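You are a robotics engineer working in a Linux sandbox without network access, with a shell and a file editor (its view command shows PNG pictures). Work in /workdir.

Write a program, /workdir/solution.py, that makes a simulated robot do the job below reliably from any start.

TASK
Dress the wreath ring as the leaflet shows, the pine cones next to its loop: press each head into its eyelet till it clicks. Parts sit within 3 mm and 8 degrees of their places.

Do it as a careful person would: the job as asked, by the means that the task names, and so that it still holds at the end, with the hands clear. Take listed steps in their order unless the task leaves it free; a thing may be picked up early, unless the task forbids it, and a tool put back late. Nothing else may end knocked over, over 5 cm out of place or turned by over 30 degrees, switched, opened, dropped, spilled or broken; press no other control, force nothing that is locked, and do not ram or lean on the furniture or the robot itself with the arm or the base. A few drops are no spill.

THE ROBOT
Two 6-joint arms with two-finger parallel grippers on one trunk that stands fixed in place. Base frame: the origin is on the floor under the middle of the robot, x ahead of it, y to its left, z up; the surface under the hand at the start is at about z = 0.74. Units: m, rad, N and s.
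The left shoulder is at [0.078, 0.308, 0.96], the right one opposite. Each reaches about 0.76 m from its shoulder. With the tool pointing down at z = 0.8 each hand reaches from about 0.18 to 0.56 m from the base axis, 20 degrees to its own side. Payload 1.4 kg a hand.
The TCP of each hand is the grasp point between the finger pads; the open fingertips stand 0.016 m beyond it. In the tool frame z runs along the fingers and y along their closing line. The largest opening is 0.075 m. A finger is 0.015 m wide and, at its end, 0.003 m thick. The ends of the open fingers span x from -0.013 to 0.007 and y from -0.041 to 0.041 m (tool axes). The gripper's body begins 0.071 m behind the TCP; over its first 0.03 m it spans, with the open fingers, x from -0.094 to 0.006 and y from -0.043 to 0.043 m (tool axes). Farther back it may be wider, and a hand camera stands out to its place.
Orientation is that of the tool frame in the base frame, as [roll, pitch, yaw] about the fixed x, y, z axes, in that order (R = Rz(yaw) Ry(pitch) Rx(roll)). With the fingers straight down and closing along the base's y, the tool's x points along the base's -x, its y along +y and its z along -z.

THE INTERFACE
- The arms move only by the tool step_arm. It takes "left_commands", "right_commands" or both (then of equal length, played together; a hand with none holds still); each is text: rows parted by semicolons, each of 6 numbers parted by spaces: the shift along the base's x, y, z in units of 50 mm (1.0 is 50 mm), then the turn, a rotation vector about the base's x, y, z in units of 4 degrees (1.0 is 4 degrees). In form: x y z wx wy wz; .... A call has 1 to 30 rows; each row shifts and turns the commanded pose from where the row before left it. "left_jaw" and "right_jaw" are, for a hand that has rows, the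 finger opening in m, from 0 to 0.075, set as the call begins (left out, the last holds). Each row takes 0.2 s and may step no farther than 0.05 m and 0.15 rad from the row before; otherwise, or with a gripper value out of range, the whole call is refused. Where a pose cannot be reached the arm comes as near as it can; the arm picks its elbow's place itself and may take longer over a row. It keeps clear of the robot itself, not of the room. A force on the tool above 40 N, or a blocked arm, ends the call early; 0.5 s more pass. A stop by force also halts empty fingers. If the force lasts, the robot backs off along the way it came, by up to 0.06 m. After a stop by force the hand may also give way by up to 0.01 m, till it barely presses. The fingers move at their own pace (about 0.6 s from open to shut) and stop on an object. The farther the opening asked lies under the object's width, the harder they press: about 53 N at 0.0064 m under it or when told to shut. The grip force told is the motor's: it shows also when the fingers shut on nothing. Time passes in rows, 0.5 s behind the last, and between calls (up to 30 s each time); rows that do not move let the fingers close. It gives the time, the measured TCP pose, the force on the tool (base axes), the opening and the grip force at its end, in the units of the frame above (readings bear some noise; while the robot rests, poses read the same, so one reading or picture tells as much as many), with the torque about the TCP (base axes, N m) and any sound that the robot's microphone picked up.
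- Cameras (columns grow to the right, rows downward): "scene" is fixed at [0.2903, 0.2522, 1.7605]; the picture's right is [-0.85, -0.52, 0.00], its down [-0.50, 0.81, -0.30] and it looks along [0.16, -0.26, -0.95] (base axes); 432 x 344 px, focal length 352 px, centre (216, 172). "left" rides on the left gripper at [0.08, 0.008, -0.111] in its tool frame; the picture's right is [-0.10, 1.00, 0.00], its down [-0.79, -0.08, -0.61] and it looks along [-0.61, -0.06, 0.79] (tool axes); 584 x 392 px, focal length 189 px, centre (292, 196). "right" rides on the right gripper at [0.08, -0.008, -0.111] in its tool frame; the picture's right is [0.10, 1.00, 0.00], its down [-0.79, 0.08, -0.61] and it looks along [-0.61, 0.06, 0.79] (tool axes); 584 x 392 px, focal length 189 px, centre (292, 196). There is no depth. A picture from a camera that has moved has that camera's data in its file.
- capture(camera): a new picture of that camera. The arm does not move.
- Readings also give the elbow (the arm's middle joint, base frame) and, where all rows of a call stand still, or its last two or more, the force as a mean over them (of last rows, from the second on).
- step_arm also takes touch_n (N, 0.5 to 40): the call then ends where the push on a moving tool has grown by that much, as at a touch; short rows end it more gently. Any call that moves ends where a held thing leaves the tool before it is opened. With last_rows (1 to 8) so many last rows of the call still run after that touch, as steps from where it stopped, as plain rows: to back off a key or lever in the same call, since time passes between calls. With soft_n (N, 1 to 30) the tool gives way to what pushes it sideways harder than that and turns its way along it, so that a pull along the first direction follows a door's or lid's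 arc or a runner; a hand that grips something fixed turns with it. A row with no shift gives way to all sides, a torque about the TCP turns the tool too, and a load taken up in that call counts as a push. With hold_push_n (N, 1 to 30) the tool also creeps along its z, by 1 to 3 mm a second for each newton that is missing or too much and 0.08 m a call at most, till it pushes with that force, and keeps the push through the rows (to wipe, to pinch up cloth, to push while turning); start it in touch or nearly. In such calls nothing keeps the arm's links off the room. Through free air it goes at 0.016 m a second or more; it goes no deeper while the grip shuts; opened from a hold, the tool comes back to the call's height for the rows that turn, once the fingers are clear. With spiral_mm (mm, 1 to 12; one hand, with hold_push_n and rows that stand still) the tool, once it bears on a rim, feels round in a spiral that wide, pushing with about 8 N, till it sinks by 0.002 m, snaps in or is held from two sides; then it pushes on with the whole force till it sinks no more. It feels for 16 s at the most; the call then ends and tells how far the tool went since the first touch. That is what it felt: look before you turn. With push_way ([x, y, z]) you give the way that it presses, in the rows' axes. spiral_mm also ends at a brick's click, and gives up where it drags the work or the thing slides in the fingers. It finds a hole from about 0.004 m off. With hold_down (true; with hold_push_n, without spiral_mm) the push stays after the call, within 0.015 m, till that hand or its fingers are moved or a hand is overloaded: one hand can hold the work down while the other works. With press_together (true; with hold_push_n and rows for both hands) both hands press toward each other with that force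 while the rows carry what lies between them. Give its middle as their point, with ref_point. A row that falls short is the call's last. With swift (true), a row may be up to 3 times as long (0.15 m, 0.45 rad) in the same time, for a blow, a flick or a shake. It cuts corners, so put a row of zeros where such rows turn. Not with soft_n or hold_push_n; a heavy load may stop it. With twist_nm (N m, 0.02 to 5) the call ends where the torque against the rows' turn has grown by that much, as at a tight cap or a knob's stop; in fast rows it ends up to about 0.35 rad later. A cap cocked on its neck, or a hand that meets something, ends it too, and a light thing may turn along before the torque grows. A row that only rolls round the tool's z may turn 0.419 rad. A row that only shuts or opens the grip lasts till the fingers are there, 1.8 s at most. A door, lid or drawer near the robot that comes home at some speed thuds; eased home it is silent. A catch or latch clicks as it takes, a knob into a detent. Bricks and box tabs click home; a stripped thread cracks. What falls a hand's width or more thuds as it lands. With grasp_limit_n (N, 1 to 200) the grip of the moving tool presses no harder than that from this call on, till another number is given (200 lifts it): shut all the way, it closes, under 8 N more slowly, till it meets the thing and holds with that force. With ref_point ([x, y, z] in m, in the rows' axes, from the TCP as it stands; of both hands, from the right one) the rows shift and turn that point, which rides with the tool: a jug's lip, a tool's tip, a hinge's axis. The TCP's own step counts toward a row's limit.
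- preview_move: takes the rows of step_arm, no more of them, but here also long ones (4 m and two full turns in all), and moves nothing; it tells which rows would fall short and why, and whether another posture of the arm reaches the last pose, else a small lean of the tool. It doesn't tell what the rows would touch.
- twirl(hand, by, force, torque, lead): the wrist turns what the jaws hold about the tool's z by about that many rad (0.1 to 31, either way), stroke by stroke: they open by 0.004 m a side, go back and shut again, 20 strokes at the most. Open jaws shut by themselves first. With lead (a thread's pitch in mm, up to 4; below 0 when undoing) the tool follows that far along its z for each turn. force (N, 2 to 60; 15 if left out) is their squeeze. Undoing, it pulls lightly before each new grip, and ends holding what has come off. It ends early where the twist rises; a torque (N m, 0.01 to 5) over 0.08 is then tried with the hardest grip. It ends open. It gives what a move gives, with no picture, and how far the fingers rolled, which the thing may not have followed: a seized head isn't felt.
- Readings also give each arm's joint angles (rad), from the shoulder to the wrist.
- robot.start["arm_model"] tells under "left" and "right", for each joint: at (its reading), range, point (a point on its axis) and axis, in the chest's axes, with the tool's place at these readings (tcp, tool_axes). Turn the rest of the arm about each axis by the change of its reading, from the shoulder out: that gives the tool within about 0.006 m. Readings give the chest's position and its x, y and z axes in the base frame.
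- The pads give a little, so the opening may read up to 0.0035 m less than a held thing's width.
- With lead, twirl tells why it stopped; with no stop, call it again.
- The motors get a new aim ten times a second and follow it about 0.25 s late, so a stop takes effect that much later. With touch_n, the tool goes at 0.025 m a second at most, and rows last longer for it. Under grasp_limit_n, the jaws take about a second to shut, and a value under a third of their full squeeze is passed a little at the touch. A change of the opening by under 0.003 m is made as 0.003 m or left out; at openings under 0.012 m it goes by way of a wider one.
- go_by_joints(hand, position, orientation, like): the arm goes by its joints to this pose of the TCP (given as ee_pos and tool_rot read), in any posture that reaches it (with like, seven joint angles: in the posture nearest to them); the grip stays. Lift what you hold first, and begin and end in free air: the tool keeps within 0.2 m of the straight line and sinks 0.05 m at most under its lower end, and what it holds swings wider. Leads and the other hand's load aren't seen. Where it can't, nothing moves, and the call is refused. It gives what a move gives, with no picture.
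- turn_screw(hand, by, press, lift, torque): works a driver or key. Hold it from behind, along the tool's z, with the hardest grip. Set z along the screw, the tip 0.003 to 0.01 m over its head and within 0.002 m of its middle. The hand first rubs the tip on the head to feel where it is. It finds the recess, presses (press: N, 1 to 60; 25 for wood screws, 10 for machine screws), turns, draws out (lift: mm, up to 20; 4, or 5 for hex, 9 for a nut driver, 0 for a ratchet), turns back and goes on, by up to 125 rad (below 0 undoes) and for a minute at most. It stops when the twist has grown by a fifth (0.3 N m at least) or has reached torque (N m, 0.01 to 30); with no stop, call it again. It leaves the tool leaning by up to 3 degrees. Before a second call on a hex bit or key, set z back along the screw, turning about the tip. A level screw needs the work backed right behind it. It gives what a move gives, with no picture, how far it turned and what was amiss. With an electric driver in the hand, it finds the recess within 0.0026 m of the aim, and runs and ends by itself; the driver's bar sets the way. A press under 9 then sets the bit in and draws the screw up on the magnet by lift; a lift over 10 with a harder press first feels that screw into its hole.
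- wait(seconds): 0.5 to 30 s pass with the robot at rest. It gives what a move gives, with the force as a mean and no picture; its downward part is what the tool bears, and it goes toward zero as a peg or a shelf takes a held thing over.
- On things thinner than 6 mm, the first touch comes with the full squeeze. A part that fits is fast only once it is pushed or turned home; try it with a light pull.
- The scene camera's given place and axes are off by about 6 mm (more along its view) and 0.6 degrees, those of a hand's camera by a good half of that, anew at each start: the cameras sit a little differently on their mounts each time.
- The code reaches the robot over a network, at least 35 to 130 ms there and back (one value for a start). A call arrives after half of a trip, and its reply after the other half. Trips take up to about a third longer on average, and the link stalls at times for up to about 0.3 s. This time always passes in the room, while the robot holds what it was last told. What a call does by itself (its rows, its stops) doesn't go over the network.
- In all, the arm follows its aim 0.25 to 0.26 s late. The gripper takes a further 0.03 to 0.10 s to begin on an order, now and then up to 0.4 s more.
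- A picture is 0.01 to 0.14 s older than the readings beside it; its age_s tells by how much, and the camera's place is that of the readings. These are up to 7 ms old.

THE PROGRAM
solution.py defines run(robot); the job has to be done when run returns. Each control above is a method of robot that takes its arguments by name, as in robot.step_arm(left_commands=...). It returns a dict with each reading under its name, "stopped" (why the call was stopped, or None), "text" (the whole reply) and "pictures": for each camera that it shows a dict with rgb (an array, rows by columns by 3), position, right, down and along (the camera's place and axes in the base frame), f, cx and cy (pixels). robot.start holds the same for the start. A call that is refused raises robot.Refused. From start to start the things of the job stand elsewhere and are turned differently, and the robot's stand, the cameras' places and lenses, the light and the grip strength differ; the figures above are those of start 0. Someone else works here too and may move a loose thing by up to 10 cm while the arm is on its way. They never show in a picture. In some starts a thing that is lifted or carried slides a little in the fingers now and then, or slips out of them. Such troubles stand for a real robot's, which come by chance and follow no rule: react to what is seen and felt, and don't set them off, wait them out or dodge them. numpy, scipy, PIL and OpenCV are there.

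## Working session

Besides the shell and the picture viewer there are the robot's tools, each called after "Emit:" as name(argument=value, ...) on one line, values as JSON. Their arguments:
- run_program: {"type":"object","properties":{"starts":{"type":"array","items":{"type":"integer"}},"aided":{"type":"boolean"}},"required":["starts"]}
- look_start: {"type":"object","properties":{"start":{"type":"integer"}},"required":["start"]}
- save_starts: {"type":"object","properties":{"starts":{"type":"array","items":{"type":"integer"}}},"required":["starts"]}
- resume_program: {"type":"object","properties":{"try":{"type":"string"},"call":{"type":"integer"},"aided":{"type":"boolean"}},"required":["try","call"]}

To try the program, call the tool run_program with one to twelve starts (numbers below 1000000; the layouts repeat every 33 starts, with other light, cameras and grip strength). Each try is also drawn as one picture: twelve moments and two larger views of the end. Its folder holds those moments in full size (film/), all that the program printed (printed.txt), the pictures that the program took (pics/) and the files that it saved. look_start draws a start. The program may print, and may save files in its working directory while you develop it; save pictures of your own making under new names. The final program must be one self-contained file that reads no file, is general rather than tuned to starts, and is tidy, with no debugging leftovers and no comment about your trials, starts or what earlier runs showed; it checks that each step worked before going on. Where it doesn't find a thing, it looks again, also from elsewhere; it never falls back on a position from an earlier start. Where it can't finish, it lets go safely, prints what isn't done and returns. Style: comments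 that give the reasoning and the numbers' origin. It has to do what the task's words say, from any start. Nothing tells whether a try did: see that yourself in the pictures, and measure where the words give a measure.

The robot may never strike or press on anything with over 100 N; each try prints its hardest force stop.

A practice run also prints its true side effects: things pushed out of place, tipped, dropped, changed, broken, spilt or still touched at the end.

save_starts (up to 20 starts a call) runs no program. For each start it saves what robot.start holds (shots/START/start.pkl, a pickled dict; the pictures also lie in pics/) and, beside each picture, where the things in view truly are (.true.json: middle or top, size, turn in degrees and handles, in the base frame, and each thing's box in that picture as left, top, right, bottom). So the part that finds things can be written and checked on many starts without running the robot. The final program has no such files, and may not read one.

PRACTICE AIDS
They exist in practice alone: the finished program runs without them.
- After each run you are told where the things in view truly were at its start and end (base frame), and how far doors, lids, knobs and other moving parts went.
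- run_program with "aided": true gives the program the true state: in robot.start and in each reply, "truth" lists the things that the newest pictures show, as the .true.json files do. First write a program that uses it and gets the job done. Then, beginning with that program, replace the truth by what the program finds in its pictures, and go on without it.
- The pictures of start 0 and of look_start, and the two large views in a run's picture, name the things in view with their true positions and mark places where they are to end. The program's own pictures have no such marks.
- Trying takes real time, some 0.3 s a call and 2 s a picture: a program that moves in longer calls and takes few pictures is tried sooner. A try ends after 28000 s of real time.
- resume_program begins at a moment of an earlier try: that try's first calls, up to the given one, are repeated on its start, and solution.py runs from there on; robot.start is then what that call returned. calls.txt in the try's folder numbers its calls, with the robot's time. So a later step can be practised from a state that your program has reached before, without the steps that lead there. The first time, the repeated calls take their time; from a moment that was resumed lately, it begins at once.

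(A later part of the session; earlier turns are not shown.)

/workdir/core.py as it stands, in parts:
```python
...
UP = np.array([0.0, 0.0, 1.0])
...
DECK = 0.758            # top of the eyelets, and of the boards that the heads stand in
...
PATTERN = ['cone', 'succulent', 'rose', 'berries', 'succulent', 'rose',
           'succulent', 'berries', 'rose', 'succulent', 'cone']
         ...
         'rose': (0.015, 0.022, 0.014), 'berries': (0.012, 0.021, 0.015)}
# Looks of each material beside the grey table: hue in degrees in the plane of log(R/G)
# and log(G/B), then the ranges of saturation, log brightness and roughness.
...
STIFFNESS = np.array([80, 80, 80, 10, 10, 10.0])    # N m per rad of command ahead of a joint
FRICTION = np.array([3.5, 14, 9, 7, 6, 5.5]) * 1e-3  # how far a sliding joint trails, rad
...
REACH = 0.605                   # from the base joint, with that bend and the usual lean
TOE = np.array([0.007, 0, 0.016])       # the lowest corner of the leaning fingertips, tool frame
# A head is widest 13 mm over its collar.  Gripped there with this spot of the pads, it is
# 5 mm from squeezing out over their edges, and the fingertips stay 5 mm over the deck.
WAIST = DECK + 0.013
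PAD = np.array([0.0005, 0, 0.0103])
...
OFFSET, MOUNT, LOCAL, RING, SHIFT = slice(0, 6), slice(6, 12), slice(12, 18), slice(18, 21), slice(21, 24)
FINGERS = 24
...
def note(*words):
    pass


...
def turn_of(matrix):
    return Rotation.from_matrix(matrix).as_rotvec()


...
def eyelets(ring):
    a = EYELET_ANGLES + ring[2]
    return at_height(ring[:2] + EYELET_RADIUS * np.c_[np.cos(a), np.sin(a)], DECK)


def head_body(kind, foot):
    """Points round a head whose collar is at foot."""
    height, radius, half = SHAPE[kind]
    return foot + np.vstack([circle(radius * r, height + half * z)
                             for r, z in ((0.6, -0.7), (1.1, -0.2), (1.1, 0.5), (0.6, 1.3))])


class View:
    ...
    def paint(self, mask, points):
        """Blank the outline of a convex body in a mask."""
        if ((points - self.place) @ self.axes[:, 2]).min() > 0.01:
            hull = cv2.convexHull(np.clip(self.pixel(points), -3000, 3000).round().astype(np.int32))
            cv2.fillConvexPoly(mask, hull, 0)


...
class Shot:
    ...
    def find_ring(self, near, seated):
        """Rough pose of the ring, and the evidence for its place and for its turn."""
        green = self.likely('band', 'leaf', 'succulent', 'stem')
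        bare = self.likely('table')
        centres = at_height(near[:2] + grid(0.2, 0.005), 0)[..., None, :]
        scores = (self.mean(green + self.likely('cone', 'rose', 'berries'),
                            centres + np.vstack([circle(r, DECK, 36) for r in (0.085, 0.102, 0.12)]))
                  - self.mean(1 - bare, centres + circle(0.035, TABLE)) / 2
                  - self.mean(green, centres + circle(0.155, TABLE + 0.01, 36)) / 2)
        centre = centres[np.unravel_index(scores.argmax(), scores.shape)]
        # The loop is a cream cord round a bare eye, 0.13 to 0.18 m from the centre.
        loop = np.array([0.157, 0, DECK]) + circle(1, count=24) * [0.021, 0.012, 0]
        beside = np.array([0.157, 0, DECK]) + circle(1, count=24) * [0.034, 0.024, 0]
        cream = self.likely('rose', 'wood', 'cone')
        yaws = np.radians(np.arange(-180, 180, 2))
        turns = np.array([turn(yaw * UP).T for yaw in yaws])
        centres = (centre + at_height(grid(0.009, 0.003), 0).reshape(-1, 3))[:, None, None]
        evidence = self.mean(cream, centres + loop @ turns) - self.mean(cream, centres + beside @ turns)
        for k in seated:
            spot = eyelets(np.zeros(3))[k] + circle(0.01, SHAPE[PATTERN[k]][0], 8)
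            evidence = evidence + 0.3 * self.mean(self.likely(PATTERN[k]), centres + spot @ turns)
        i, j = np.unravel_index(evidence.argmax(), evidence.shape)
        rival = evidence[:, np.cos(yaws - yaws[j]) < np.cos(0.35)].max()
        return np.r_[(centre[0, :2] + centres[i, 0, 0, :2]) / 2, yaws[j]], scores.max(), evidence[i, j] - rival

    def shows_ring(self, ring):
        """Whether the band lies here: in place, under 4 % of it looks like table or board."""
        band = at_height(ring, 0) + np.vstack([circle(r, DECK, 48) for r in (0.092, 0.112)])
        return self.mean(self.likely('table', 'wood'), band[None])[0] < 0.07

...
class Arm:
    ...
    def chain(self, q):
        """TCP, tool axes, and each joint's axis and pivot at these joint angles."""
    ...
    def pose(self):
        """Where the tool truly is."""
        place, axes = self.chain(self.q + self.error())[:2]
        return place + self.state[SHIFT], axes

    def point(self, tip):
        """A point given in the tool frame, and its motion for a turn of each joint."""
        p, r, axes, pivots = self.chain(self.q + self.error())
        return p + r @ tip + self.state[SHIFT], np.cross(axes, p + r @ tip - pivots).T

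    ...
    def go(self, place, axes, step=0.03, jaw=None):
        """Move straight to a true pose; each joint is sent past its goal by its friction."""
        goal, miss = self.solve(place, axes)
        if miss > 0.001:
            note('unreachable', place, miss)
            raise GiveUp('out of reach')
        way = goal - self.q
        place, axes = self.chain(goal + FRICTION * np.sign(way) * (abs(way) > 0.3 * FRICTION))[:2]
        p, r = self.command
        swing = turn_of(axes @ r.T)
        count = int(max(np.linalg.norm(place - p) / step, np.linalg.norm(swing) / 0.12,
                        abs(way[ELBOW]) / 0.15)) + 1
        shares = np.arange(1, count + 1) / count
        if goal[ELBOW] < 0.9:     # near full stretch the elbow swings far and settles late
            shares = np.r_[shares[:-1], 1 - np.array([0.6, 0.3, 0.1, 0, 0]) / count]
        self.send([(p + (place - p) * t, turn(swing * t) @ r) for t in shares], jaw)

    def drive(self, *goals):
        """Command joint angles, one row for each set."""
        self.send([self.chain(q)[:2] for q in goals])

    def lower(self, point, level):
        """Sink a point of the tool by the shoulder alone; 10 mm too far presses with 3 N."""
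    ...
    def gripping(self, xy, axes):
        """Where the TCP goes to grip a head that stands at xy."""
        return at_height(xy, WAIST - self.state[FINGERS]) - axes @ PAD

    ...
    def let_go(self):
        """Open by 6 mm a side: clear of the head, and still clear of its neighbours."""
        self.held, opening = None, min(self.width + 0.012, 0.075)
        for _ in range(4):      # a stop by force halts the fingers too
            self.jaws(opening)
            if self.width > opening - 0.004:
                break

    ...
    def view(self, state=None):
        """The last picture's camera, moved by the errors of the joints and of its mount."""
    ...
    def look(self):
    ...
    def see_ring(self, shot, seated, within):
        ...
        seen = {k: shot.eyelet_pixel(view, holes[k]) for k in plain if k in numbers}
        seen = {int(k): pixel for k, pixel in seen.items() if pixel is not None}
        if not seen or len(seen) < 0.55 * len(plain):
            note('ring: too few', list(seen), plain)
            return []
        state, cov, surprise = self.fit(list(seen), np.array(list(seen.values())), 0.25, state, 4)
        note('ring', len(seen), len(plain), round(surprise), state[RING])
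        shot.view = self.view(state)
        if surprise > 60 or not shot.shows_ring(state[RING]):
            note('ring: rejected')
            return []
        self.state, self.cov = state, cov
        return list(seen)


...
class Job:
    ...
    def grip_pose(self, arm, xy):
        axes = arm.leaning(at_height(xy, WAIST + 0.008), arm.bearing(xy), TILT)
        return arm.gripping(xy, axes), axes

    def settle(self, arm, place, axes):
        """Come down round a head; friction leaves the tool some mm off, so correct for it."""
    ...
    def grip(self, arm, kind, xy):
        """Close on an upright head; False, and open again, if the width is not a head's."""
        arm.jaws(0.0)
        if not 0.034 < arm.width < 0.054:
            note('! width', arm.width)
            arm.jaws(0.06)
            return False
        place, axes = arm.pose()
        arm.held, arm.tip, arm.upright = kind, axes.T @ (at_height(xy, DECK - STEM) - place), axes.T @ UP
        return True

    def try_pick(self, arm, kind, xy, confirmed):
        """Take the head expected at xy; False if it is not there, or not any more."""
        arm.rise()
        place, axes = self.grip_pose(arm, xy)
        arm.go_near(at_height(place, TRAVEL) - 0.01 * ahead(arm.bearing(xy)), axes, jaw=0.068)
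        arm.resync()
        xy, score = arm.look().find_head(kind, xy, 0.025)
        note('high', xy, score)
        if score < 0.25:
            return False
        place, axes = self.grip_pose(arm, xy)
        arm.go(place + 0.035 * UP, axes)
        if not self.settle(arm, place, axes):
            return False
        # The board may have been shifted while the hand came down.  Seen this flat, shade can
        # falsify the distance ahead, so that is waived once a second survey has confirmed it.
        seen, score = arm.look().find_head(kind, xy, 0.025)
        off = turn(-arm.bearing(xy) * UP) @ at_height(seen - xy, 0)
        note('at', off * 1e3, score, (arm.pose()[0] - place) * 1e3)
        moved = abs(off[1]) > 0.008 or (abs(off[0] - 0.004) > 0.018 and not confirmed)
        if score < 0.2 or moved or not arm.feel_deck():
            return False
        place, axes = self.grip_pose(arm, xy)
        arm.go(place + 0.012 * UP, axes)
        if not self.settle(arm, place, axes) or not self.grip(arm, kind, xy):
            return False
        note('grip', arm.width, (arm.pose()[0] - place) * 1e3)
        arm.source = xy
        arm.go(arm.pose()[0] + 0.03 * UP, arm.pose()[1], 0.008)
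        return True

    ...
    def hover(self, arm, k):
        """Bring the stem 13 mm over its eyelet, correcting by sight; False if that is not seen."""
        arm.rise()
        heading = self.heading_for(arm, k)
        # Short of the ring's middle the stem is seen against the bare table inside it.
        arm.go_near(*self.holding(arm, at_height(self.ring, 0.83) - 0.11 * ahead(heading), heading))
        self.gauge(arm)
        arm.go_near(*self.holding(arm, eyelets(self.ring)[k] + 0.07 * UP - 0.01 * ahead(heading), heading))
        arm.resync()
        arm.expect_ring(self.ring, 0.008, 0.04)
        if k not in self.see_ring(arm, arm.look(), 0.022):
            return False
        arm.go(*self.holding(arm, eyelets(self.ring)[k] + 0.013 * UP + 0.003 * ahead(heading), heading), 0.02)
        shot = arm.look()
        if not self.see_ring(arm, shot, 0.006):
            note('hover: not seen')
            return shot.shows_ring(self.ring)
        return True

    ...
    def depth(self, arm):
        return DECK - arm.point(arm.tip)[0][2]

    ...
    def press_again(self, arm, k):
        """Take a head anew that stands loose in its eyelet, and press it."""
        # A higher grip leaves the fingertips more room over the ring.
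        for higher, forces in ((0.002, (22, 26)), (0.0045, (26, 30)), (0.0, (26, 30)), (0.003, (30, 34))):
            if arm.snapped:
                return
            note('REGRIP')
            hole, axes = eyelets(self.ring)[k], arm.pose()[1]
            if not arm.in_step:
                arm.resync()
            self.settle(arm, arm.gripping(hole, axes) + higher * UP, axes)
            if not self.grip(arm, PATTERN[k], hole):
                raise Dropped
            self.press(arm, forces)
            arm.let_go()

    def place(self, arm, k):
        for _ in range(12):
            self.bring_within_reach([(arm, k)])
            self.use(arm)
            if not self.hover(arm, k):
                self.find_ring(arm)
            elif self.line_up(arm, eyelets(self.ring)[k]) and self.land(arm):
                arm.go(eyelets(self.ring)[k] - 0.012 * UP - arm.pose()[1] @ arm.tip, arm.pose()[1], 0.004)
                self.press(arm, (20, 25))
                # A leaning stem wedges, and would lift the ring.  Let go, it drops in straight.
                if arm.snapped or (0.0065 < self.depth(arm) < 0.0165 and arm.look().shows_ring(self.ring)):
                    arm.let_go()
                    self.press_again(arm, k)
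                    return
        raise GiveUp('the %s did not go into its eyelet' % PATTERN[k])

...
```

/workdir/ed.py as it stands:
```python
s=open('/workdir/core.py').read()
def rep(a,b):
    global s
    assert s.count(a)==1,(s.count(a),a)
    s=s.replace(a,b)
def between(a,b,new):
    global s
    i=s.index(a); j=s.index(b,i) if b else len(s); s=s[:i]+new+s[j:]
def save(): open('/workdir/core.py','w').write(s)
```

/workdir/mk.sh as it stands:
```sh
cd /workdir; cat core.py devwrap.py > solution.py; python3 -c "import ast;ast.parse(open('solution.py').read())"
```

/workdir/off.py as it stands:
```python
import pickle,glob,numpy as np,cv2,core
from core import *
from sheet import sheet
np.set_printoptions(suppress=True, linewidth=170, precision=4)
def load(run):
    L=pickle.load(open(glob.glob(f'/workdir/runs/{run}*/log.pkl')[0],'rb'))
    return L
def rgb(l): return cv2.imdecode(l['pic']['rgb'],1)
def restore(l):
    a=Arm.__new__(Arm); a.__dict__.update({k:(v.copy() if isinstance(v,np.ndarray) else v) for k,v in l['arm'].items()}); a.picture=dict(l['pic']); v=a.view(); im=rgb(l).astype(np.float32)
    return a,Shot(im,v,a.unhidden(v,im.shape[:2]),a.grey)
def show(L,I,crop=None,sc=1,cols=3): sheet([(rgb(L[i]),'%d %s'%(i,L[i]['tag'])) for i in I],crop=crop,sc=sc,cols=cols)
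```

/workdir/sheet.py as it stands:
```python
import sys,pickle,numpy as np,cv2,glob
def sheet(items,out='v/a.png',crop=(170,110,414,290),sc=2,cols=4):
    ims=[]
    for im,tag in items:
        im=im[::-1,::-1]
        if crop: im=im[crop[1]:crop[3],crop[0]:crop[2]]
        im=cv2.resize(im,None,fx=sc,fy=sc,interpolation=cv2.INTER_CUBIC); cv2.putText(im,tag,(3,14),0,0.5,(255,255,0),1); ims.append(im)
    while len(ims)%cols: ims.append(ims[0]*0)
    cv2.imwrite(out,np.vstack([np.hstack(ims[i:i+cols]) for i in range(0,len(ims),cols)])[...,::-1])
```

View /workdir/v/a.png

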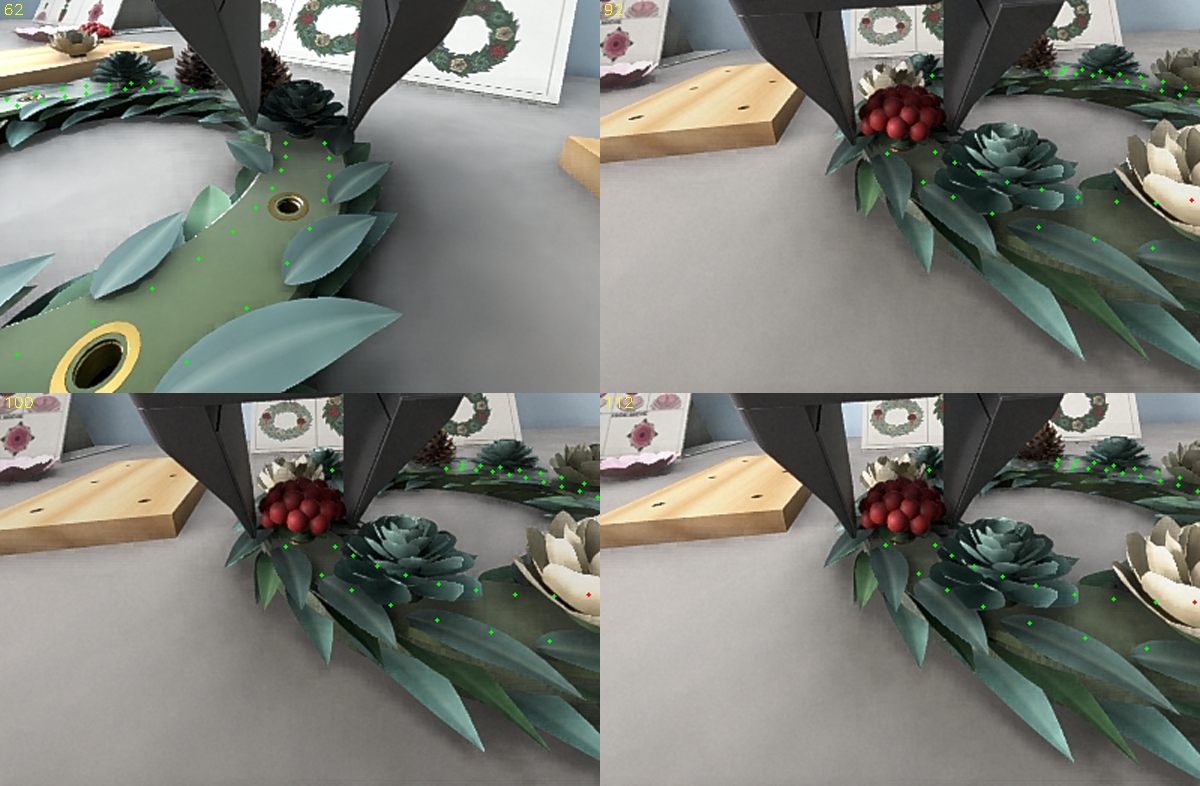

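```bash
cd /workdir; python3 - <<'E'
from ed import *
rep('''    def shows_ring(self, ring):
        """Whether the band lies here: in place, under 4 % of it looks like table or board."""
''','''    def hide(self, ring, seated):
        for k in seated:
            self.view.paint(self.clear, head_body(PATTERN[k], eyelets(ring)[k]))

    def shows_ring(self, ring, seated):
        """Whether the band lies here: in place, under 4 % of it looks like table or board."""
        self.hide(ring, seated)
''')
rep('''        for k in seated:
            shot.view.paint(shot.clear, head_body(PATTERN[k], holes[k]))
''','''        shot.hide(self.state[RING], seated)
''')
rep('shot.shows_ring(state[RING])','shot.shows_ring(state[RING], seated)')
rep('return shot.shows_ring(self.ring)','return shot.shows_ring(self.ring, self.seated)')
rep('''                if arm.snapped or (0.0065 < self.depth(arm) < 0.0165 and arm.look().shows_ring(self.ring)):''',
'''                if arm.snapped or (0.0065 < self.depth(arm) < 0.0165
                                   and arm.look().shows_ring(self.ring, self.seated)):''')
between('''        way = goal - self.q
''','''        swing = turn_of(axes @ r.T)
        count''','''        way = goal - self.q
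        lead = FRICTION * np.sign(way) * (abs(way) > 0.3 * FRICTION)
        # With the lead from the first row on, all joints set off together and the tool does not dip.
        p, r = self.chain(self.q + lead)[:2]
        place, axes = self.chain(goal + lead)[:2]
''')
save()
E
cat > b1.py <<'E'
def body(job,robot):
    arm=job.active; k=9
    def tr(tag):
        arm.look(); t=[(t['centre'],t['tilt'],t['foot_top_z']) for t in robot.truth if t['name']=='teal succulent' and -0.1<t['centre'][1]<0 and t['centre'][0]>0.5]
        print(tag,t,np.round(arm.pose()[0],4),arm.width,arm.snapped)
    tr('start'); arm.let_go(); tr('open')
    hole=eyelets(job.ring)[k]; axes=arm.pose()[1]
    print('toe',arm.lower(TOE,DECK-0.010)+arm.state[FINGERS]-DECK); tr('touch')
    for hi in (0.002,0.0045):
        arm.go(arm.gripping(hole,axes)+0.012*UP,axes)
        job.settle(arm,arm.gripping(hole,axes)+hi*UP,axes)
        job.grip(arm,'succulent',hole); tr('grip')
        for force in (16,22,26,30,34):
            wind = arm.point(arm.tip)[1].T @ (-force * UP) / STIFFNESS; q=arm.q
            arm.drive(*[q+wind*t for t in (0.3,0.6,0.8,1,1,1,1)]); print(force,arm.reply['right_wrist_force'],arm.reply['right_wrist_torque'],round(job.depth(arm)*1e3,1),np.round((arm.q-q)*1e3)); 
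            if force in(22,30): tr('  load')
            arm.drive(*[q+wind*t for t in (0.6,0.3,0)])
            if arm.snapped: break
        tr('pressed'); arm.let_go()
        if arm.snapped: break
E
python3 mkres.py 031_start49 62 b1.py
```

```text
call 314 place 370.4 [10, 0, 1, 4, 6]
```

Emit:
resume_program(try="031_start49", call=314, aided=true)

```text
start 49: the program ran to its end; ended at 388 s after 18 calls; force stops 1, the hardest at 40 N; side effects: wr ring is still touched; picture: runs/032_start49/film.png
truly, at the start (base frame, m): wreath ring middle [0.567, 0.025, 0.753], turned -86.0 degrees; cream rose middle [0.566, 0.256, 0.766], turned 32.0 degrees; teal succulent middle [0.475, 0.316, 0.765], turned -79.0 degrees; red berry cluster middle [0.478, -0.339, 0.766], turned -173.0 degrees; cream rose middle [0.455, -0.267, 0.766], turned 150.0 degrees; teal succulent middle [0.552, -0.315, 0.765], turned -99.0 degrees; pine cone middle [0.489, 0.242, 0.77], turned -42.0 degrees; pine cone middle [0.603, -0.219, 0.77], turned -62.0 degrees; teal succulent middle [0.642, 0.271, 0.765], turned 106.0 degrees; cream rose middle [0.529, -0.243, 0.766], turned -136.0 degrees; red berry cluster middle [0.628, 0.345, 0.766], turned 69.0 degrees; teal succulent middle [0.551, 0.331, 0.765], turned -5.0 degrees; small leaf ring middle [0.488, 0.487, 0.751], turned -44.0 degrees; medium petal ring middle [0.49, 0.624, 0.754], turned 25.0 degrees; square post middle [0.514, -0.482, 0.751], turned -90.0 degrees; square post middle [0.514, -0.54, 0.751], turned -90.0 degrees
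truly, at the end (base frame, m): wreath ring middle [0.489, 0.02, 0.753], turned -88.0 degrees; cream rose middle [0.566, 0.254, 0.766], turned 33.0 degrees; teal succulent middle [0.538, 0.1, 0.765], turned -103.0 degrees; red berry cluster middle [0.478, -0.339, 0.766], turned -173.0 degrees; teal succulent middle [0.543, -0.054, 0.765], turned -70.0 degrees; pine cone middle [0.571, 0.053, 0.77], turned -70.0 degrees; pine cone middle [0.573, -0.005, 0.77], turned -41.0 degrees; teal succulent middle [0.39, -0.038, 0.765], turned 65.0 degrees; cream rose middle [0.528, -0.243, 0.766], turned -136.0 degrees; red berry cluster middle [0.627, 0.344, 0.766], turned 70.0 degrees; teal succulent middle [0.386, 0.073, 0.765], turned -43.0 degrees; drilled board middle [0.54, -0.279, 0.749], turned -72.0 degrees; wreath leaflet middle [0.844, 0.01, 0.873], turned -90.0 degrees; small leaf ring middle [0.488, 0.487, 0.751], turned -44.0 degrees; drilled board middle [0.558, 0.291, 0.749], turned -78.0 degrees; medium petal ring middle [0.49, 0.624, 0.754], turned 25.0 degrees
start [([0.543, -0.055, 0.766], 0, [0.745, 0.787])] [ 0.5357 -0.056   0.7786] 0.0477 False
open [([0.542, -0.055, 0.766], 0, [0.745, 0.787])] [ 0.5357 -0.0559  0.7786] 0.0596 False
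toe 0.004210848218605179
touch [([0.542, -0.055, 0.766], 0, [0.745, 0.787])] [ 0.5361 -0.0557  0.7761] 0.0594 False
grip [([0.543, -0.055, 0.766], 0, [0.745, 0.787])] [ 0.5394 -0.0538  0.7792] 0.0475 False
16 [0.2, 0.6, 15.0] [0.04, -0.05, 0.03] 19.6 [ 2.  8.  2.  9. -2.  2.]
22 [0.0, -0.1, 4.1] [-0.14, 0.06, 0.0] 15.8 [  2.   2.   8. -15.  -3.  -0.]
  load [([0.543, -0.054, 0.765], 0, [0.744, 0.785])] [ 0.5399 -0.0531  0.7774] 0.0475 True
pressed [([0.543, -0.054, 0.765], 0, [0.744, 0.785])] [ 0.5398 -0.0536  0.7782] 0.0475 True
```

```bash
cd /workdir; python3 - <<'E'
import glob,re,numpy as np
for d in sorted(glob.glob('runs/02[012]_*')+glob.glob('runs/031*')):
    B={};out=[]
    R=None
    for l in open(d+'/notes.txt'):
        m=re.search(r'(#\d+) head list \[([^\]]*)\]',l)
        if m:
            v=np.array(m[2].split(),float)
            if len(v)<2: continue
            s=v[1]>0
            if s in B and np.linalg.norm(v[:2]-B[s])>0.025: out.append(f'{m[1]} board {B[s]}->{v[:2]}')
            B[s]=v[:2]
        if ' tow ' in l: R=None
        m=re.search(r'(#\d+) ring \d+ \d+ \d+ \[([^\]]*)\]',l)
        if m:
            v=np.array(m[2].split(),float)
            if R is not None and np.linalg.norm(v[:2]-R)>0.04: out.append(f'{m[1]} ring {R}->{v[:2]}')
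            R=v[:2]
        if 'towed' in l: R=None
    if out: print(d[5:],out)
E
python3 ev.py 020 2>&1 | cut -c1-220 | head -30
```

```text
021_start40 ['#15 ring [0.535 0.027]->[0.4647 0.0894]']
031_start48 ['#8 ring [0.5406 0.0315]->[0.4612 0.0502]']
Traceback (most recent call last):
  File "/workdir/ev.py", line 15, in <module>
    arm,shot=restore(l); p,r=arm.pose()
             ~~~~~~~^^^
  File "/workdir/off.py", line 10, in restore
    a=Arm.__new__(Arm); a.__dict__.update({k:(v.copy() if isinstance(v,np.ndarray) else v) for k,v in l['arm'].items()}); a.picture=dict(l['pic']); v=a.view(); im=rgb(l).astype(np.float32)
                                                                                                                                                      ~~~~~~^^
  File "/workdir/core.py", line 597, in view
    return View(self.picture, place + state[SHIFT], axes)
                              ~~~~~~^~~~~~~~~~~~~~
ValueError: operands could not be broadcast together with shapes (3,) (0,) 
```

```bash
cd /workdir; python3 - <<'E'
from ed import *
rep("TOE = np.array([0.007, 0, 0.016])       # the lowest","TOE = np.array([0.004, 0, 0.0157])      # the lowest")
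rep('''# A head is widest 13 mm over its collar.''','''# A head is widest 11 mm over its collar.''')
rep("WAIST = DECK + 0.013","WAIST = DECK + 0.011")
between('''        # A higher grip leaves the fingertips''','''            if arm.snapped:
                return
            note('REGRIP')''','''        # The fingertips may have met the leaves, which stand 3 mm over the deck; so grip higher.
        for higher, forces in ((0.005, (22, 26)), (0.008, (26, 30)), (0.003, (26, 30)), (0.006, (30, 34))):
''')
rep("if not 0.034 < arm.width < 0.054:","if not 0.031 < arm.width < 0.054:")
between('''        place, axes = self.grip_pose(arm, xy)
        arm.go(place + 0.012 * UP, axes)''','''        arm.source = xy''','''        place, axes = self.grip_pose(arm, xy)
        for last in (False, False, True):
            arm.go(place + 0.012 * UP, axes)
            if not self.settle(arm, place, axes) or not self.grip(arm, kind, xy):
                return False
            # The arm may creep while the jaws close, and a shallow grip squeezes the head out.
            off = (place - arm.pose()[0]) @ axes
            note('grip', arm.width, off * 1e3)
            if last or (abs(off[[0, 2]]).max() < 0.003 and arm.width > FULL_WIDTH[kind]):
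                break
            note('! regrasp', arm.width, off * 1e3)
            arm.let_go()
''')
rep('''# Looks of each material''','''# The jaws read less than this only if they have missed a head's widest part.
FULL_WIDTH = {'cone': 0.0385, 'succulent': 0.045, 'rose': 0.045, 'berries': 0.045}
# Looks of each material''')
save()
E
sh mk.sh
```

```text
(no output)
```

Emit:
run_program(starts=[55,56,57,58,59,60,61,62])

```text
start 55: the program ran to its end; ended at 501 s after 463 calls; force stops 0; side effects: none; picture: runs/033_start55/film.png
truly, at the start (base frame, m): wreath ring middle [0.56, 0.02, 0.753], turned -91.0 degrees; cream rose middle [0.521, 0.22, 0.766], turned 19.0 degrees; teal succulent middle [0.446, 0.299, 0.765], turned -92.0 degrees; red berry cluster middle [0.448, -0.263, 0.766], turned 142.0 degrees; cream rose middle [0.482, -0.195, 0.766], turned 105.0 degrees; teal succulent middle [0.518, -0.298, 0.765], turned -144.0 degrees; pine cone middle [0.443, 0.223, 0.77], turned -55.0 degrees; pine cone middle [0.621, -0.265, 0.77], turned -107.0 degrees; teal succulent middle [0.599, 0.218, 0.765], turned 93.0 degrees; cream rose middle [0.552, -0.23, 0.766], turned 179.0 degrees; red berry cluster middle [0.602, 0.294, 0.766], turned 56.0 degrees; teal succulent middle [0.524, 0.296, 0.765], turned -18.0 degrees; small leaf ring middle [0.488, 0.487, 0.751], turned -44.0 degrees; square post middle [0.514, -0.482, 0.751], turned -90.0 degrees; square post middle [0.514, -0.54, 0.751], turned -90.0 degrees; medium petal ring middle [0.49, 0.624, 0.754], turned 25.0 degrees
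truly, at the end (base frame, m): wreath ring middle [0.5, 0.009, 0.753], turned -92.0 degrees; cream rose middle [0.503, 0.111, 0.767], turned 6.0 degrees; teal succulent middle [0.555, 0.086, 0.765], turned -115.0 degrees; red berry cluster middle [0.441, -0.081, 0.766], turned 127.0 degrees; cream rose middle [0.384, 0.014, 0.767], turned 161.0 degrees; teal succulent middle [0.55, -0.068, 0.765], turned -116.0 degrees; pine cone middle [0.584, 0.037, 0.77], turned -69.0 degrees; pine cone middle [0.583, -0.021, 0.77], turned -75.0 degrees; teal succulent middle [0.398, -0.042, 0.765], turned 58.0 degrees; cream rose middle [0.498, -0.09, 0.767], turned -164.0 degrees; red berry cluster middle [0.446, 0.105, 0.766], turned 62.0 degrees; teal succulent middle [0.401, 0.068, 0.765], turned -51.0 degrees; drilled board middle [0.521, 0.258, 0.749], turned -92.0 degrees; drilled board middle [0.534, -0.262, 0.749], turned -117.0 degrees; small leaf ring middle [0.488, 0.487, 0.751], turned -44.0 degrees; square post middle [0.514, -0.482, 0.751], turned -90.0 degrees
All eleven heads have snapped in.

start 56: the program ran to its end; ended at 32 s after 22 calls; force stops 0; side effects: none; picture: runs/033_start56/film.png
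truly, at the start (base frame, m): wreath ring middle [0.585, 0.009, 0.753], turned -90.0 degrees; cream rose middle [0.479, 0.211, 0.766], turned 15.0 degrees; teal succulent middle [0.409, 0.295, 0.765], turned -96.0 degrees; red berry cluster middle [0.421, -0.319, 0.766], turned -171.0 degrees; cream rose middle [0.395, -0.247, 0.766], turned 152.0 degrees; teal succulent middle [0.494, -0.292, 0.765], turned -97.0 degrees; pine cone middle [0.401, 0.22, 0.77], turned -59.0 degrees; pine cone middle [0.542, -0.194, 0.77], turned -60.0 degrees; teal succulent middle [0.556, 0.203, 0.765], turned 89.0 degrees; cream rose middle [0.469, -0.221, 0.766], turned -134.0 degrees; red berry cluster middle [0.564, 0.279, 0.766], turned 52.0 degrees; teal succulent middle [0.487, 0.287, 0.765], turned -22.0 degrees; drilled board middle [0.482, -0.256, 0.749], turned -70.0 degrees; small leaf ring middle [0.488, 0.487, 0.751], turned -44.0 degrees; drilled board middle [0.483, 0.249, 0.749], turned -96.0 degrees; medium petal ring middle [0.49, 0.624, 0.754], turned 25.0 degrees
truly, at the end (base frame, m): wreath ring middle [0.585, 0.009, 0.753], turned -90.0 degrees; cream rose middle [0.479, 0.211, 0.766], turned 15.0 degrees; teal succulent middle [0.409, 0.295, 0.765], turned -96.0 degrees; red berry cluster middle [0.421, -0.319, 0.766], turned -171.0 degrees; cream rose middle [0.395, -0.247, 0.766], turned 152.0 degrees; teal succulent middle [0.494, -0.292, 0.765], turned -97.0 degrees; pine cone middle [0.401, 0.22, 0.77], turned -59.0 degrees; pine cone middle [0.542, -0.194, 0.77], turned -60.0 degrees; teal succulent middle [0.556, 0.203, 0.765], turned 89.0 degrees; cream rose middle [0.469, -0.221, 0.766], turned -134.0 degrees; red berry cluster middle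 [0.564, 0.279, 0.766], turned 52.0 degrees; teal succulent middle [0.487, 0.287, 0.765], turned -22.0 degrees; drilled board middle [0.482, -0.256, 0.749], turned -70.0 degrees; drilled board middle [0.483, 0.249, 0.749], turned -96.0 degrees; small leaf ring middle [0.488, 0.487, 0.751], turned -44.0 degrees; square post middle [0.514, -0.482, 0.751], turned -90.0 degrees
Stopped: the ring was not found
Not pressed in: cone, succulent, rose, berries, succulent, rose, succulent, berries, rose, succulent, cone

start 57: the program ran to its end; ended at 463 s after 408 calls; force stops 0; side effects: none; picture: runs/033_start57/film.png
truly, at the start (base frame, m): wreath ring middle [0.509, 0.003, 0.753], turned -95.0 degrees; cream rose middle [0.454, 0.226, 0.766], turned 27.0 degrees; teal succulent middle [0.368, 0.294, 0.765], turned -84.0 degrees; red berry cluster middle [0.479, -0.297, 0.766], turned 176.0 degrees; cream rose middle [0.469, -0.221, 0.766], turned 139.0 degrees; teal succulent middle [0.556, -0.287, 0.765], turned -110.0 degrees; pine cone middle [0.376, 0.218, 0.77], turned -47.0 degrees; pine cone middle [0.624, -0.201, 0.77], turned -73.0 degrees; teal succulent middle [0.531, 0.234, 0.765], turned 101.0 degrees; cream rose middle [0.547, -0.211, 0.766], turned -147.0 degrees; red berry cluster middle [0.524, 0.309, 0.766], turned 64.0 degrees; teal succulent middle [0.446, 0.302, 0.765], turned -10.0 degrees; drilled board middle [0.45, 0.264, 0.749], turned -84.0 degrees; square post middle [0.514, -0.482, 0.751], turned -90.0 degrees; square post middle [0.514, -0.54, 0.751], turned -90.0 degrees; peg rail middle [0.358, -0.75, 0.751], turned -90.0 degrees
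truly, at the end (base frame, m): wreath ring middle [0.493, 0.009, 0.753], turned -95.0 degrees; cream rose middle [0.501, 0.11, 0.767], turned 15.0 degrees; teal succulent middle [0.551, 0.082, 0.765], turned -106.0 degrees; red berry cluster middle [0.428, -0.078, 0.766], turned 165.0 degrees; cream rose middle [0.376, 0.019, 0.767], turned -164.0 degrees; teal succulent middle [0.538, -0.072, 0.765], turned -83.0 degrees; pine cone middle [0.578, 0.031, 0.77], turned -74.0 degrees; pine cone middle [0.573, -0.026, 0.77], turned -53.0 degrees; teal succulent middle [0.388, -0.037, 0.765], turned 64.0 degrees; cream rose middle [0.484, -0.091, 0.767], turned -130.0 degrees; red berry cluster middle [0.443, 0.107, 0.766], turned 65.0 degrees; teal succulent middle [0.397, 0.073, 0.765], turned -43.0 degrees; drilled board middle [0.45, 0.264, 0.749], turned -84.0 degrees; small leaf ring middle [0.488, 0.487, 0.751], turned -44.0 degrees; drilled board middle [0.551, -0.249, 0.749], turned -82.0 degrees; square post middle [0.514, -0.482, 0.751], turned -90.0 degrees
All eleven heads have snapped in.

start 58: the program ran to its end; ended at 496 s after 444 calls; force stops 0; side effects: none; picture: runs/033_start58/film.png
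truly, at the start (base frame, m): wreath ring middle [0.519, 0.003, 0.753], turned -92.0 degrees; cream rose middle [0.531, 0.27, 0.766], turned 8.0 degrees; teal succulent middle [0.472, 0.362, 0.765], turned -103.0 degrees; red berry cluster middle [0.463, -0.302, 0.766], turned 149.0 degrees; cream rose middle [0.49, -0.231, 0.766], turned 112.0 degrees; teal succulent middle [0.537, -0.329, 0.765], turned -137.0 degrees; pine cone middle [0.636, -0.285, 0.77], turned -100.0 degrees; teal succulent middle [0.607, 0.252, 0.765], turned 82.0 degrees; cream rose middle [0.563, -0.258, 0.766], turned -174.0 degrees; red berry cluster middle [0.624, 0.326, 0.766], turned 45.0 degrees; teal succulent middle [0.548, 0.344, 0.765], turned -29.0 degrees; small leaf ring middle [0.488, 0.487, 0.751], turned -44.0 degrees; square post middle [0.514, -0.482, 0.751], turned -90.0 degrees; square post middle [0.514, -0.54, 0.751], turned -90.0 degrees; medium petal ring middle [0.49, 0.624, 0.754], turned 25.0 degrees; drilled board middle [0.54, 0.307, 0.749], turned -103.0 degrees
truly, at the end (base frame, m): wreath ring middle [0.493, 0.003, 0.753], turned -95.0 degrees; cream rose middle [0.501, 0.104, 0.767], turned -11.0 degrees; teal succulent middle [0.552, 0.076, 0.765], turned -134.0 degrees; red berry cluster middle [0.429, -0.084, 0.766], turned 137.0 degrees; cream rose middle [0.377, 0.013, 0.767], turned 171.0 degrees; teal succulent middle [0.539, -0.078, 0.765], turned -109.0 degrees; pine cone middle [0.579, 0.025, 0.77], turned -105.0 degrees; pine cone middle [0.574, -0.032, 0.77], turned -75.0 degrees; teal succulent middle [0.389, -0.043, 0.765], turned 41.0 degrees; cream rose middle [0.485, -0.097, 0.767], turned -153.0 degrees; red berry cluster middle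 [0.444, 0.101, 0.766], turned 47.0 degrees; teal succulent middle [0.398, 0.067, 0.765], turned -69.0 degrees; drilled board middle [0.538, 0.306, 0.749], turned -103.0 degrees; drilled board middle [0.549, -0.293, 0.749], turned -110.0 degrees; small leaf ring middle [0.488, 0.487, 0.751], turned -44.0 degrees; square post middle [0.514, -0.482, 0.751], turned -90.0 degrees
All eleven heads have snapped in.

start 59: the program ran to its end; ended at 497 s after 440 calls; force stops 0; side effects: none; picture: runs/033_start59/film.png
truly, at the start (base frame, m): wreath ring middle [0.585, 0.009, 0.753], turned -90.0 degrees; cream rose middle [0.466, 0.242, 0.766], turned 45.0 degrees; teal succulent middle [0.364, 0.281, 0.765], turned -66.0 degrees; red berry cluster middle [0.406, -0.266, 0.766], turned 173.0 degrees; cream rose middle [0.401, -0.191, 0.766], turned 136.0 degrees; teal succulent middle [0.484, -0.261, 0.765], turned -113.0 degrees; pine cone middle [0.394, 0.211, 0.77], turned -29.0 degrees; pine cone middle [0.556, -0.18, 0.77], turned -76.0 degrees; teal succulent middle [0.537, 0.273, 0.765], turned 119.0 degrees; cream rose middle [0.478, -0.185, 0.766], turned -150.0 degrees; red berry cluster middle [0.507, 0.343, 0.766], turned 82.0 degrees; teal succulent middle [0.435, 0.312, 0.765], turned 8.0 degrees; drilled board middle [0.451, 0.277, 0.749], turned -66.0 degrees; square post middle [0.514, -0.482, 0.751], turned -90.0 degrees; square post middle [0.514, -0.54, 0.751], turned -90.0 degrees; peg rail middle [0.358, -0.75, 0.751], turned -90.0 degrees
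truly, at the end (base frame, m): wreath ring middle [0.504, -0.007, 0.753], turned -89.0 degrees; cream rose middle [0.502, 0.095, 0.767], turned 26.0 degrees; teal succulent middle [0.554, 0.072, 0.765], turned -91.0 degrees; red berry cluster middle [0.448, -0.1, 0.766], turned 159.0 degrees; cream rose middle [0.387, -0.008, 0.767], turned -167.0 degrees; teal succulent middle [0.557, -0.082, 0.765], turned -95.0 degrees; pine cone middle [0.586, 0.024, 0.77], turned -43.0 degrees; pine cone middle [0.587, -0.034, 0.77], turned -56.0 degrees; teal succulent middle [0.404, -0.063, 0.765], turned 73.0 degrees; cream rose middle [0.505, -0.107, 0.767], turned -144.0 degrees; red berry cluster middle [0.445, 0.086, 0.766], turned 84.0 degrees; teal succulent middle [0.402, 0.048, 0.765], turned -32.0 degrees; drilled board middle [0.45, 0.277, 0.749], turned -66.0 degrees; drilled board middle [0.481, -0.223, 0.749], turned -86.0 degrees; small leaf ring middle [0.488, 0.487, 0.751], turned -44.0 degrees; square post middle [0.514, -0.482, 0.751], turned -90.0 degrees
All eleven heads have snapped in.

start 60: the program ran to its end; ended at 28 s after 22 calls; force stops 0; side effects: none; picture: runs/033_start60/film.png
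truly, at the start (base frame, m): wreath ring middle [0.579, 0.009, 0.753], turned -89.0 degrees; cream rose middle [0.575, 0.204, 0.766], turned 24.0 degrees; teal succulent middle [0.493, 0.276, 0.765], turned -87.0 degrees; red berry cluster middle [0.422, -0.303, 0.766], turned 179.0 degrees; cream rose middle [0.408, -0.228, 0.766], turned 142.0 degrees; teal succulent middle [0.499, -0.289, 0.765], turned -107.0 degrees; pine cone middle [0.497, 0.2, 0.77], turned -50.0 degrees; pine cone middle [0.562, -0.2, 0.77], turned -70.0 degrees; teal succulent middle [0.653, 0.208, 0.765], turned 98.0 degrees; cream rose middle [0.485, -0.214, 0.766], turned -144.0 degrees; red berry cluster middle [0.649, 0.284, 0.766], turned 61.0 degrees; teal succulent middle [0.571, 0.28, 0.765], turned -13.0 degrees; drilled board middle [0.492, -0.252, 0.749], turned -80.0 degrees; small leaf ring middle [0.488, 0.487, 0.751], turned -44.0 degrees; medium petal ring middle [0.49, 0.624, 0.754], turned 25.0 degrees; square post middle [0.514, -0.482, 0.751], turned -90.0 degrees
truly, at the end (base frame, m): wreath ring middle [0.579, 0.009, 0.753], turned -89.0 degrees; cream rose middle [0.575, 0.204, 0.766], turned 24.0 degrees; teal succulent middle [0.493, 0.276, 0.765], turned -87.0 degrees; red berry cluster middle [0.422, -0.303, 0.766], turned 179.0 degrees; cream rose middle [0.408, -0.228, 0.766], turned 142.0 degrees; teal succulent middle [0.499, -0.289, 0.765], turned -107.0 degrees; pine cone middle [0.497, 0.2, 0.77], turned -50.0 degrees; pine cone middle [0.562, -0.2, 0.77], turned -70.0 degrees; teal succulent middle [0.653, 0.208, 0.765], turned 98.0 degrees; cream rose middle [0.485, -0.214, 0.766], turned -144.0 degrees; red berry cluster middle [0.649,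 0.284, 0.766], turned 61.0 degrees; teal succulent middle [0.571, 0.28, 0.765], turned -13.0 degrees; drilled board middle [0.492, -0.252, 0.749], turned -80.0 degrees; small leaf ring middle [0.488, 0.487, 0.751], turned -44.0 degrees; square post middle [0.514, -0.482, 0.751], turned -90.0 degrees; drilled board middle [0.573, 0.242, 0.749], turned -87.0 degrees
Stopped: the ring was not found
Not pressed in: cone, succulent, rose, berries, succulent, rose, succulent, berries, rose, succulent, cone

start 61: the program ran to its end; ended at 590 s after 531 calls; force stops 0; side effects: none; picture: runs/033_start61/film.png
truly, at the start (base frame, m): wreath ring middle [0.575, 0.003, 0.753], turned -88.0 degrees; cream rose middle [0.565, 0.244, 0.766], turned 35.0 degrees; teal succulent middle [0.471, 0.299, 0.765], turned -76.0 degrees; red berry cluster middle [0.47, -0.329, 0.766], turned -172.0 degrees; cream rose middle [0.445, -0.257, 0.766], turned 151.0 degrees; teal succulent middle [0.544, -0.303, 0.765], turned -98.0 degrees; pine cone middle [0.49, 0.225, 0.77], turned -39.0 degrees; pine cone middle [0.593, -0.206, 0.77], turned -61.0 degrees; teal succulent middle [0.641, 0.264, 0.765], turned 109.0 degrees; cream rose middle [0.519, -0.232, 0.766], turned -135.0 degrees; red berry cluster middle [0.622, 0.337, 0.766], turned 72.0 degrees; teal succulent middle [0.547, 0.318, 0.765], turned -2.0 degrees; drilled board middle [0.531, -0.267, 0.749], turned -71.0 degrees; drilled board middle [0.556, 0.281, 0.749], turned -76.0 degrees; square post middle [0.514, -0.482, 0.751], turned -90.0 degrees; square post middle [0.514, -0.54, 0.751], turned -90.0 degrees
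truly, at the end (base frame, m): wreath ring middle [0.512, -0.009, 0.753], turned -93.0 degrees; cream rose middle [0.516, 0.093, 0.767], turned 17.0 degrees; teal succulent middle [0.567, 0.067, 0.765], turned -102.0 degrees; red berry cluster middle [0.45, -0.098, 0.766], turned -176.0 degrees; cream rose middle [0.395, -0.002, 0.767], turned -146.0 degrees; teal succulent middle [0.56, -0.087, 0.765], turned -76.0 degrees; pine cone middle [0.596, 0.017, 0.77], turned -66.0 degrees; pine cone middle [0.593, -0.04, 0.77], turned -47.0 degrees; teal succulent middle [0.409, -0.058, 0.765], turned 62.0 degrees; cream rose middle [0.507, -0.108, 0.767], turned -119.0 degrees; red berry cluster middle [0.459, 0.088, 0.766], turned 74.0 degrees; teal succulent middle [0.414, 0.052, 0.765], turned -42.0 degrees; drilled board middle [0.53, -0.268, 0.749], turned -71.0 degrees; drilled board middle [0.554, 0.282, 0.749], turned -75.0 degrees; square post middle [0.514, -0.482, 0.751], turned -90.0 degrees; square post middle [0.514, -0.54, 0.751], turned -90.0 degrees
All eleven heads have snapped in.

start 62: the program ran to its end; ended at 70 s after 52 calls; force stops 0; side effects: none; picture: runs/033_start62/film.png
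truly, at the start (base frame, m): wreath ring middle [0.546, 0.031, 0.753], turned -92.0 degrees; cream rose middle [0.479, 0.229, 0.766], turned 23.0 degrees; teal succulent middle [0.397, 0.302, 0.765], turned -88.0 degrees; red berry cluster middle [0.478, -0.262, 0.766], turned 130.0 degrees; cream rose middle [0.526, -0.203, 0.766], turned 93.0 degrees; teal succulent middle [0.539, -0.312, 0.765], turned -156.0 degrees; pine cone middle [0.401, 0.226, 0.77], turned -51.0 degrees; pine cone middle [0.647, -0.302, 0.77], turned -119.0 degrees; teal succulent middle [0.557, 0.232, 0.765], turned 97.0 degrees; cream rose middle [0.587, -0.253, 0.766], turned 167.0 degrees; red berry cluster middle [0.553, 0.308, 0.766], turned 60.0 degrees; teal succulent middle [0.475, 0.305, 0.765], turned -14.0 degrees; drilled board middle [0.477, 0.267, 0.749], turned -88.0 degrees; drilled board middle [0.563, -0.282, 0.749], turned -129.0 degrees; square post middle [0.514, -0.482, 0.751], turned -90.0 degrees; square post middle [0.514, -0.54, 0.751], turned -90.0 degrees
truly, at the end (base frame, m): wreath ring middle [0.546, 0.031, 0.753], turned -92.0 degrees; cream rose middle [0.479, 0.229, 0.766], turned 23.0 degrees; teal succulent middle [0.397, 0.302, 0.765], turned -88.0 degrees; red berry cluster middle [0.478, -0.262, 0.766], turned 130.0 degrees; cream rose middle [0.526, -0.203, 0.766], turned 93.0 degrees; teal succulent middle [0.539, -0.312, 0.765], turned -156.0 degrees; pine cone middle [0.401, 0.226, 0.77], turned -51.0 degrees; pine cone middle [0.647, -0.302, 0.77], turned -119.0 degrees; teal succulent middle [0.557, 0.232, 0.765], turned 97.0 degrees; cream rose middle [0.587, -0.253, 0.766], turned 167.0 degrees; red berry cluster middle [0.553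, 0.308, 0.766], turned 60.0 degrees; teal succulent middle [0.475, 0.305, 0.765], turned -14.0 degrees; drilled board middle [0.477, 0.267, 0.749], turned -88.0 degrees; small leaf ring middle [0.488, 0.487, 0.751], turned -44.0 degrees; drilled board middle [0.563, -0.282, 0.749], turned -129.0 degrees; square post middle [0.514, -0.482, 0.751], turned -90.0 degrees
Stopped: the ring was not found
Not pressed in: cone, succulent, rose, berries, succulent, rose, succulent, berries, rose, succulent, cone
```

```bash
cd /workdir; for s in 56 60 62; do echo == $s; grep -v hole runs/033_start$s/notes.txt | cut -c1-100 | tail -9; done; python3 sum.py 033 500 | grep -v "^==.*\(56\|60\|62\) "; python3 -c "
from off import *
it=[]
for s,I in ((56,(1,4)),(60,(1,4)),(62,(-7,-4))):
    L=load('033_start%d'%s); it+=[(rgb(L[i]),'%d %d'%(s,i)) for i in I]
sheet(it,crop=(142,140,442,392),sc=1.5,cols=3)"
```

```text
== 56
  7.2 #0 find_ring [ 0.6 -0.  -1.8] 0.8643 0.0584
  9.6 #1 find_ring [ 0.582  -0.0005 -0.1047] 0.8829 0.0178
 12.4 #2 find_ring [ 0.6 -0.  -1.8] 0.8667 0.0247
 15.9 #3 find_ring [ 0.6 -0.  -1.7] 0.8774 0.0667
 18.9 #4 find_ring [ 0.5845 -0.0005 -0.1396] 0.8748 0.0381
 22.5 #5 find_ring [ 0.575 -0.002  0.   ] 0.8751 0.0491
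 24.5 #6 find_ring [ 0.6 -0.  -1.7] 0.8801 0.0858
 27.5 #7 find_ring [ 0.579  -0.016  -0.0349] 0.8574 0.0618
== 60
  6.9 #0 find_ring [ 0.5955 -0.0465  0.6981] 0.3864 0.0532
  8.4 #1 find_ring [ 0.6 -0.   3. ] 0.3948 0.0429
 11.1 #2 find_ring [ 0.5995 -0.038   0.    ] 0.4012 0.1035
 13.7 #3 find_ring [ 0.6 -0.   3. ] 0.3684 0.0112
 15.7 #4 find_ring [ 0.6045 -0.045   0.    ] 0.3986 0.0302
 18.5 #5 find_ring [ 0.6045 -0.043   0.0349] 0.3935 0.0843
 20.4 #6 find_ring [ 0.6095 -0.05    0.0349] 0.3803 0.0509
 23.1 #7 find_ring [ 0.5955 -0.0335 -0.0698] 0.4079 0.1461
== 62
 40.7 #13 head list [0.476 0.266 0.   ] 3.5 ['cone', 'succulent', 'rose', 'succulent', 'succulent', 
 46.9 #14 find_ring [ 0.5  0.  -2.3] 0.8275 0.0963
 48.4 #15 find_ring [ 0.5  0.  -2.3] 0.8332 0.0448
 51.4 #16 find_ring [ 0.5396  0.0319 -0.2094] 0.805 0.0712
 55.0 #17 find_ring [ 0.5  0.  -3. ] 0.8543 0.0273
 57.1 #18 find_ring [ 0.5  0.  -2.3] 0.821 0.0238
 59.9 #19 find_ring [ 0.5356  0.0209 -0.0698] 0.8525 0.137
 61.9 #20 find_ring [ 0.5  0.  -2.7] 0.8501 0.0888
 65.5 #21 find_ring [0.5 0.  1.3] 0.8082 0.018
== 033_start55 494.5 lands 14 All eleven heads have snapped in.
    #7 ring: too few [4, 5, 6, 7, 8, 9] [0, 1, 2, 3, 4, 5, 6, 7, 8, 9, 10] | r9#34 retry | r9#35 REGRIP | l6#54 retry | l2#56 ! regrasp 0.0472 [-3.8 0.6 -2.1] | l2#63 retry | r5#65 ! regrasp 0.0472 [-3.2 0.1 -1.8]
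    
== 033_start57 455.5 lands 12 All eleven heads have snapped in.
    r9#49 retry
== 033_start58 488.4 lands 12 All eleven heads have snapped in.
    #8 ring: too few [3, 4, 5, 6, 7, 8] [0, 1, 2, 3, 4, 5, 6, 7, 8, 9, 10] | #9 ring: too few [3, 5, 6, 7, 8, 9] [0, 1, 2, 3, 4, 5, 6, 7, 8, 9, 10] | #16 ring: too few [4, 5, 6, 7, 8, 9] [0, 1, 2, 3, 4, 5, 6, 7, 8, 9, 10] | l4#41 retry | l6#47 REGRIP | r5#54 ! regrasp 0.0462 [-3.4 -0.2 -0.7] | r8#60 stem rose [296.3 147.6] 0.9 [-6. 1.5 -0. ] 0.047 | r7#74 ! regrasp 0.047 [-3.2 0.4 -0.6]
== 033_start59 489.6 lands 11 All eleven heads have snapped in.
    r8#64 REGRIP | r7#66 ! regrasp 0.0456 [ 3.3 -1.5 1.6] | r7#67 stem berries [289.8 156.8] 0.73 [ 4. -2.7 -0. ] 0.0459 | l3#75 REGRIP
    
== 033_start61 583.0 lands 20 All eleven heads have snapped in.
    #7 ring: too few [4, 5, 6, 7, 8] [0, 1, 2, 3, 4, 5, 6, 7, 8, 9, 10] | r10#24 retry | l0#33 retry | l4#47 retry | l6#56 retry | r9#65 retry | r8#79 retry | r8#80 REGRIP | l2#89 retry | l3#98 retry | l3#102 retry
    
```

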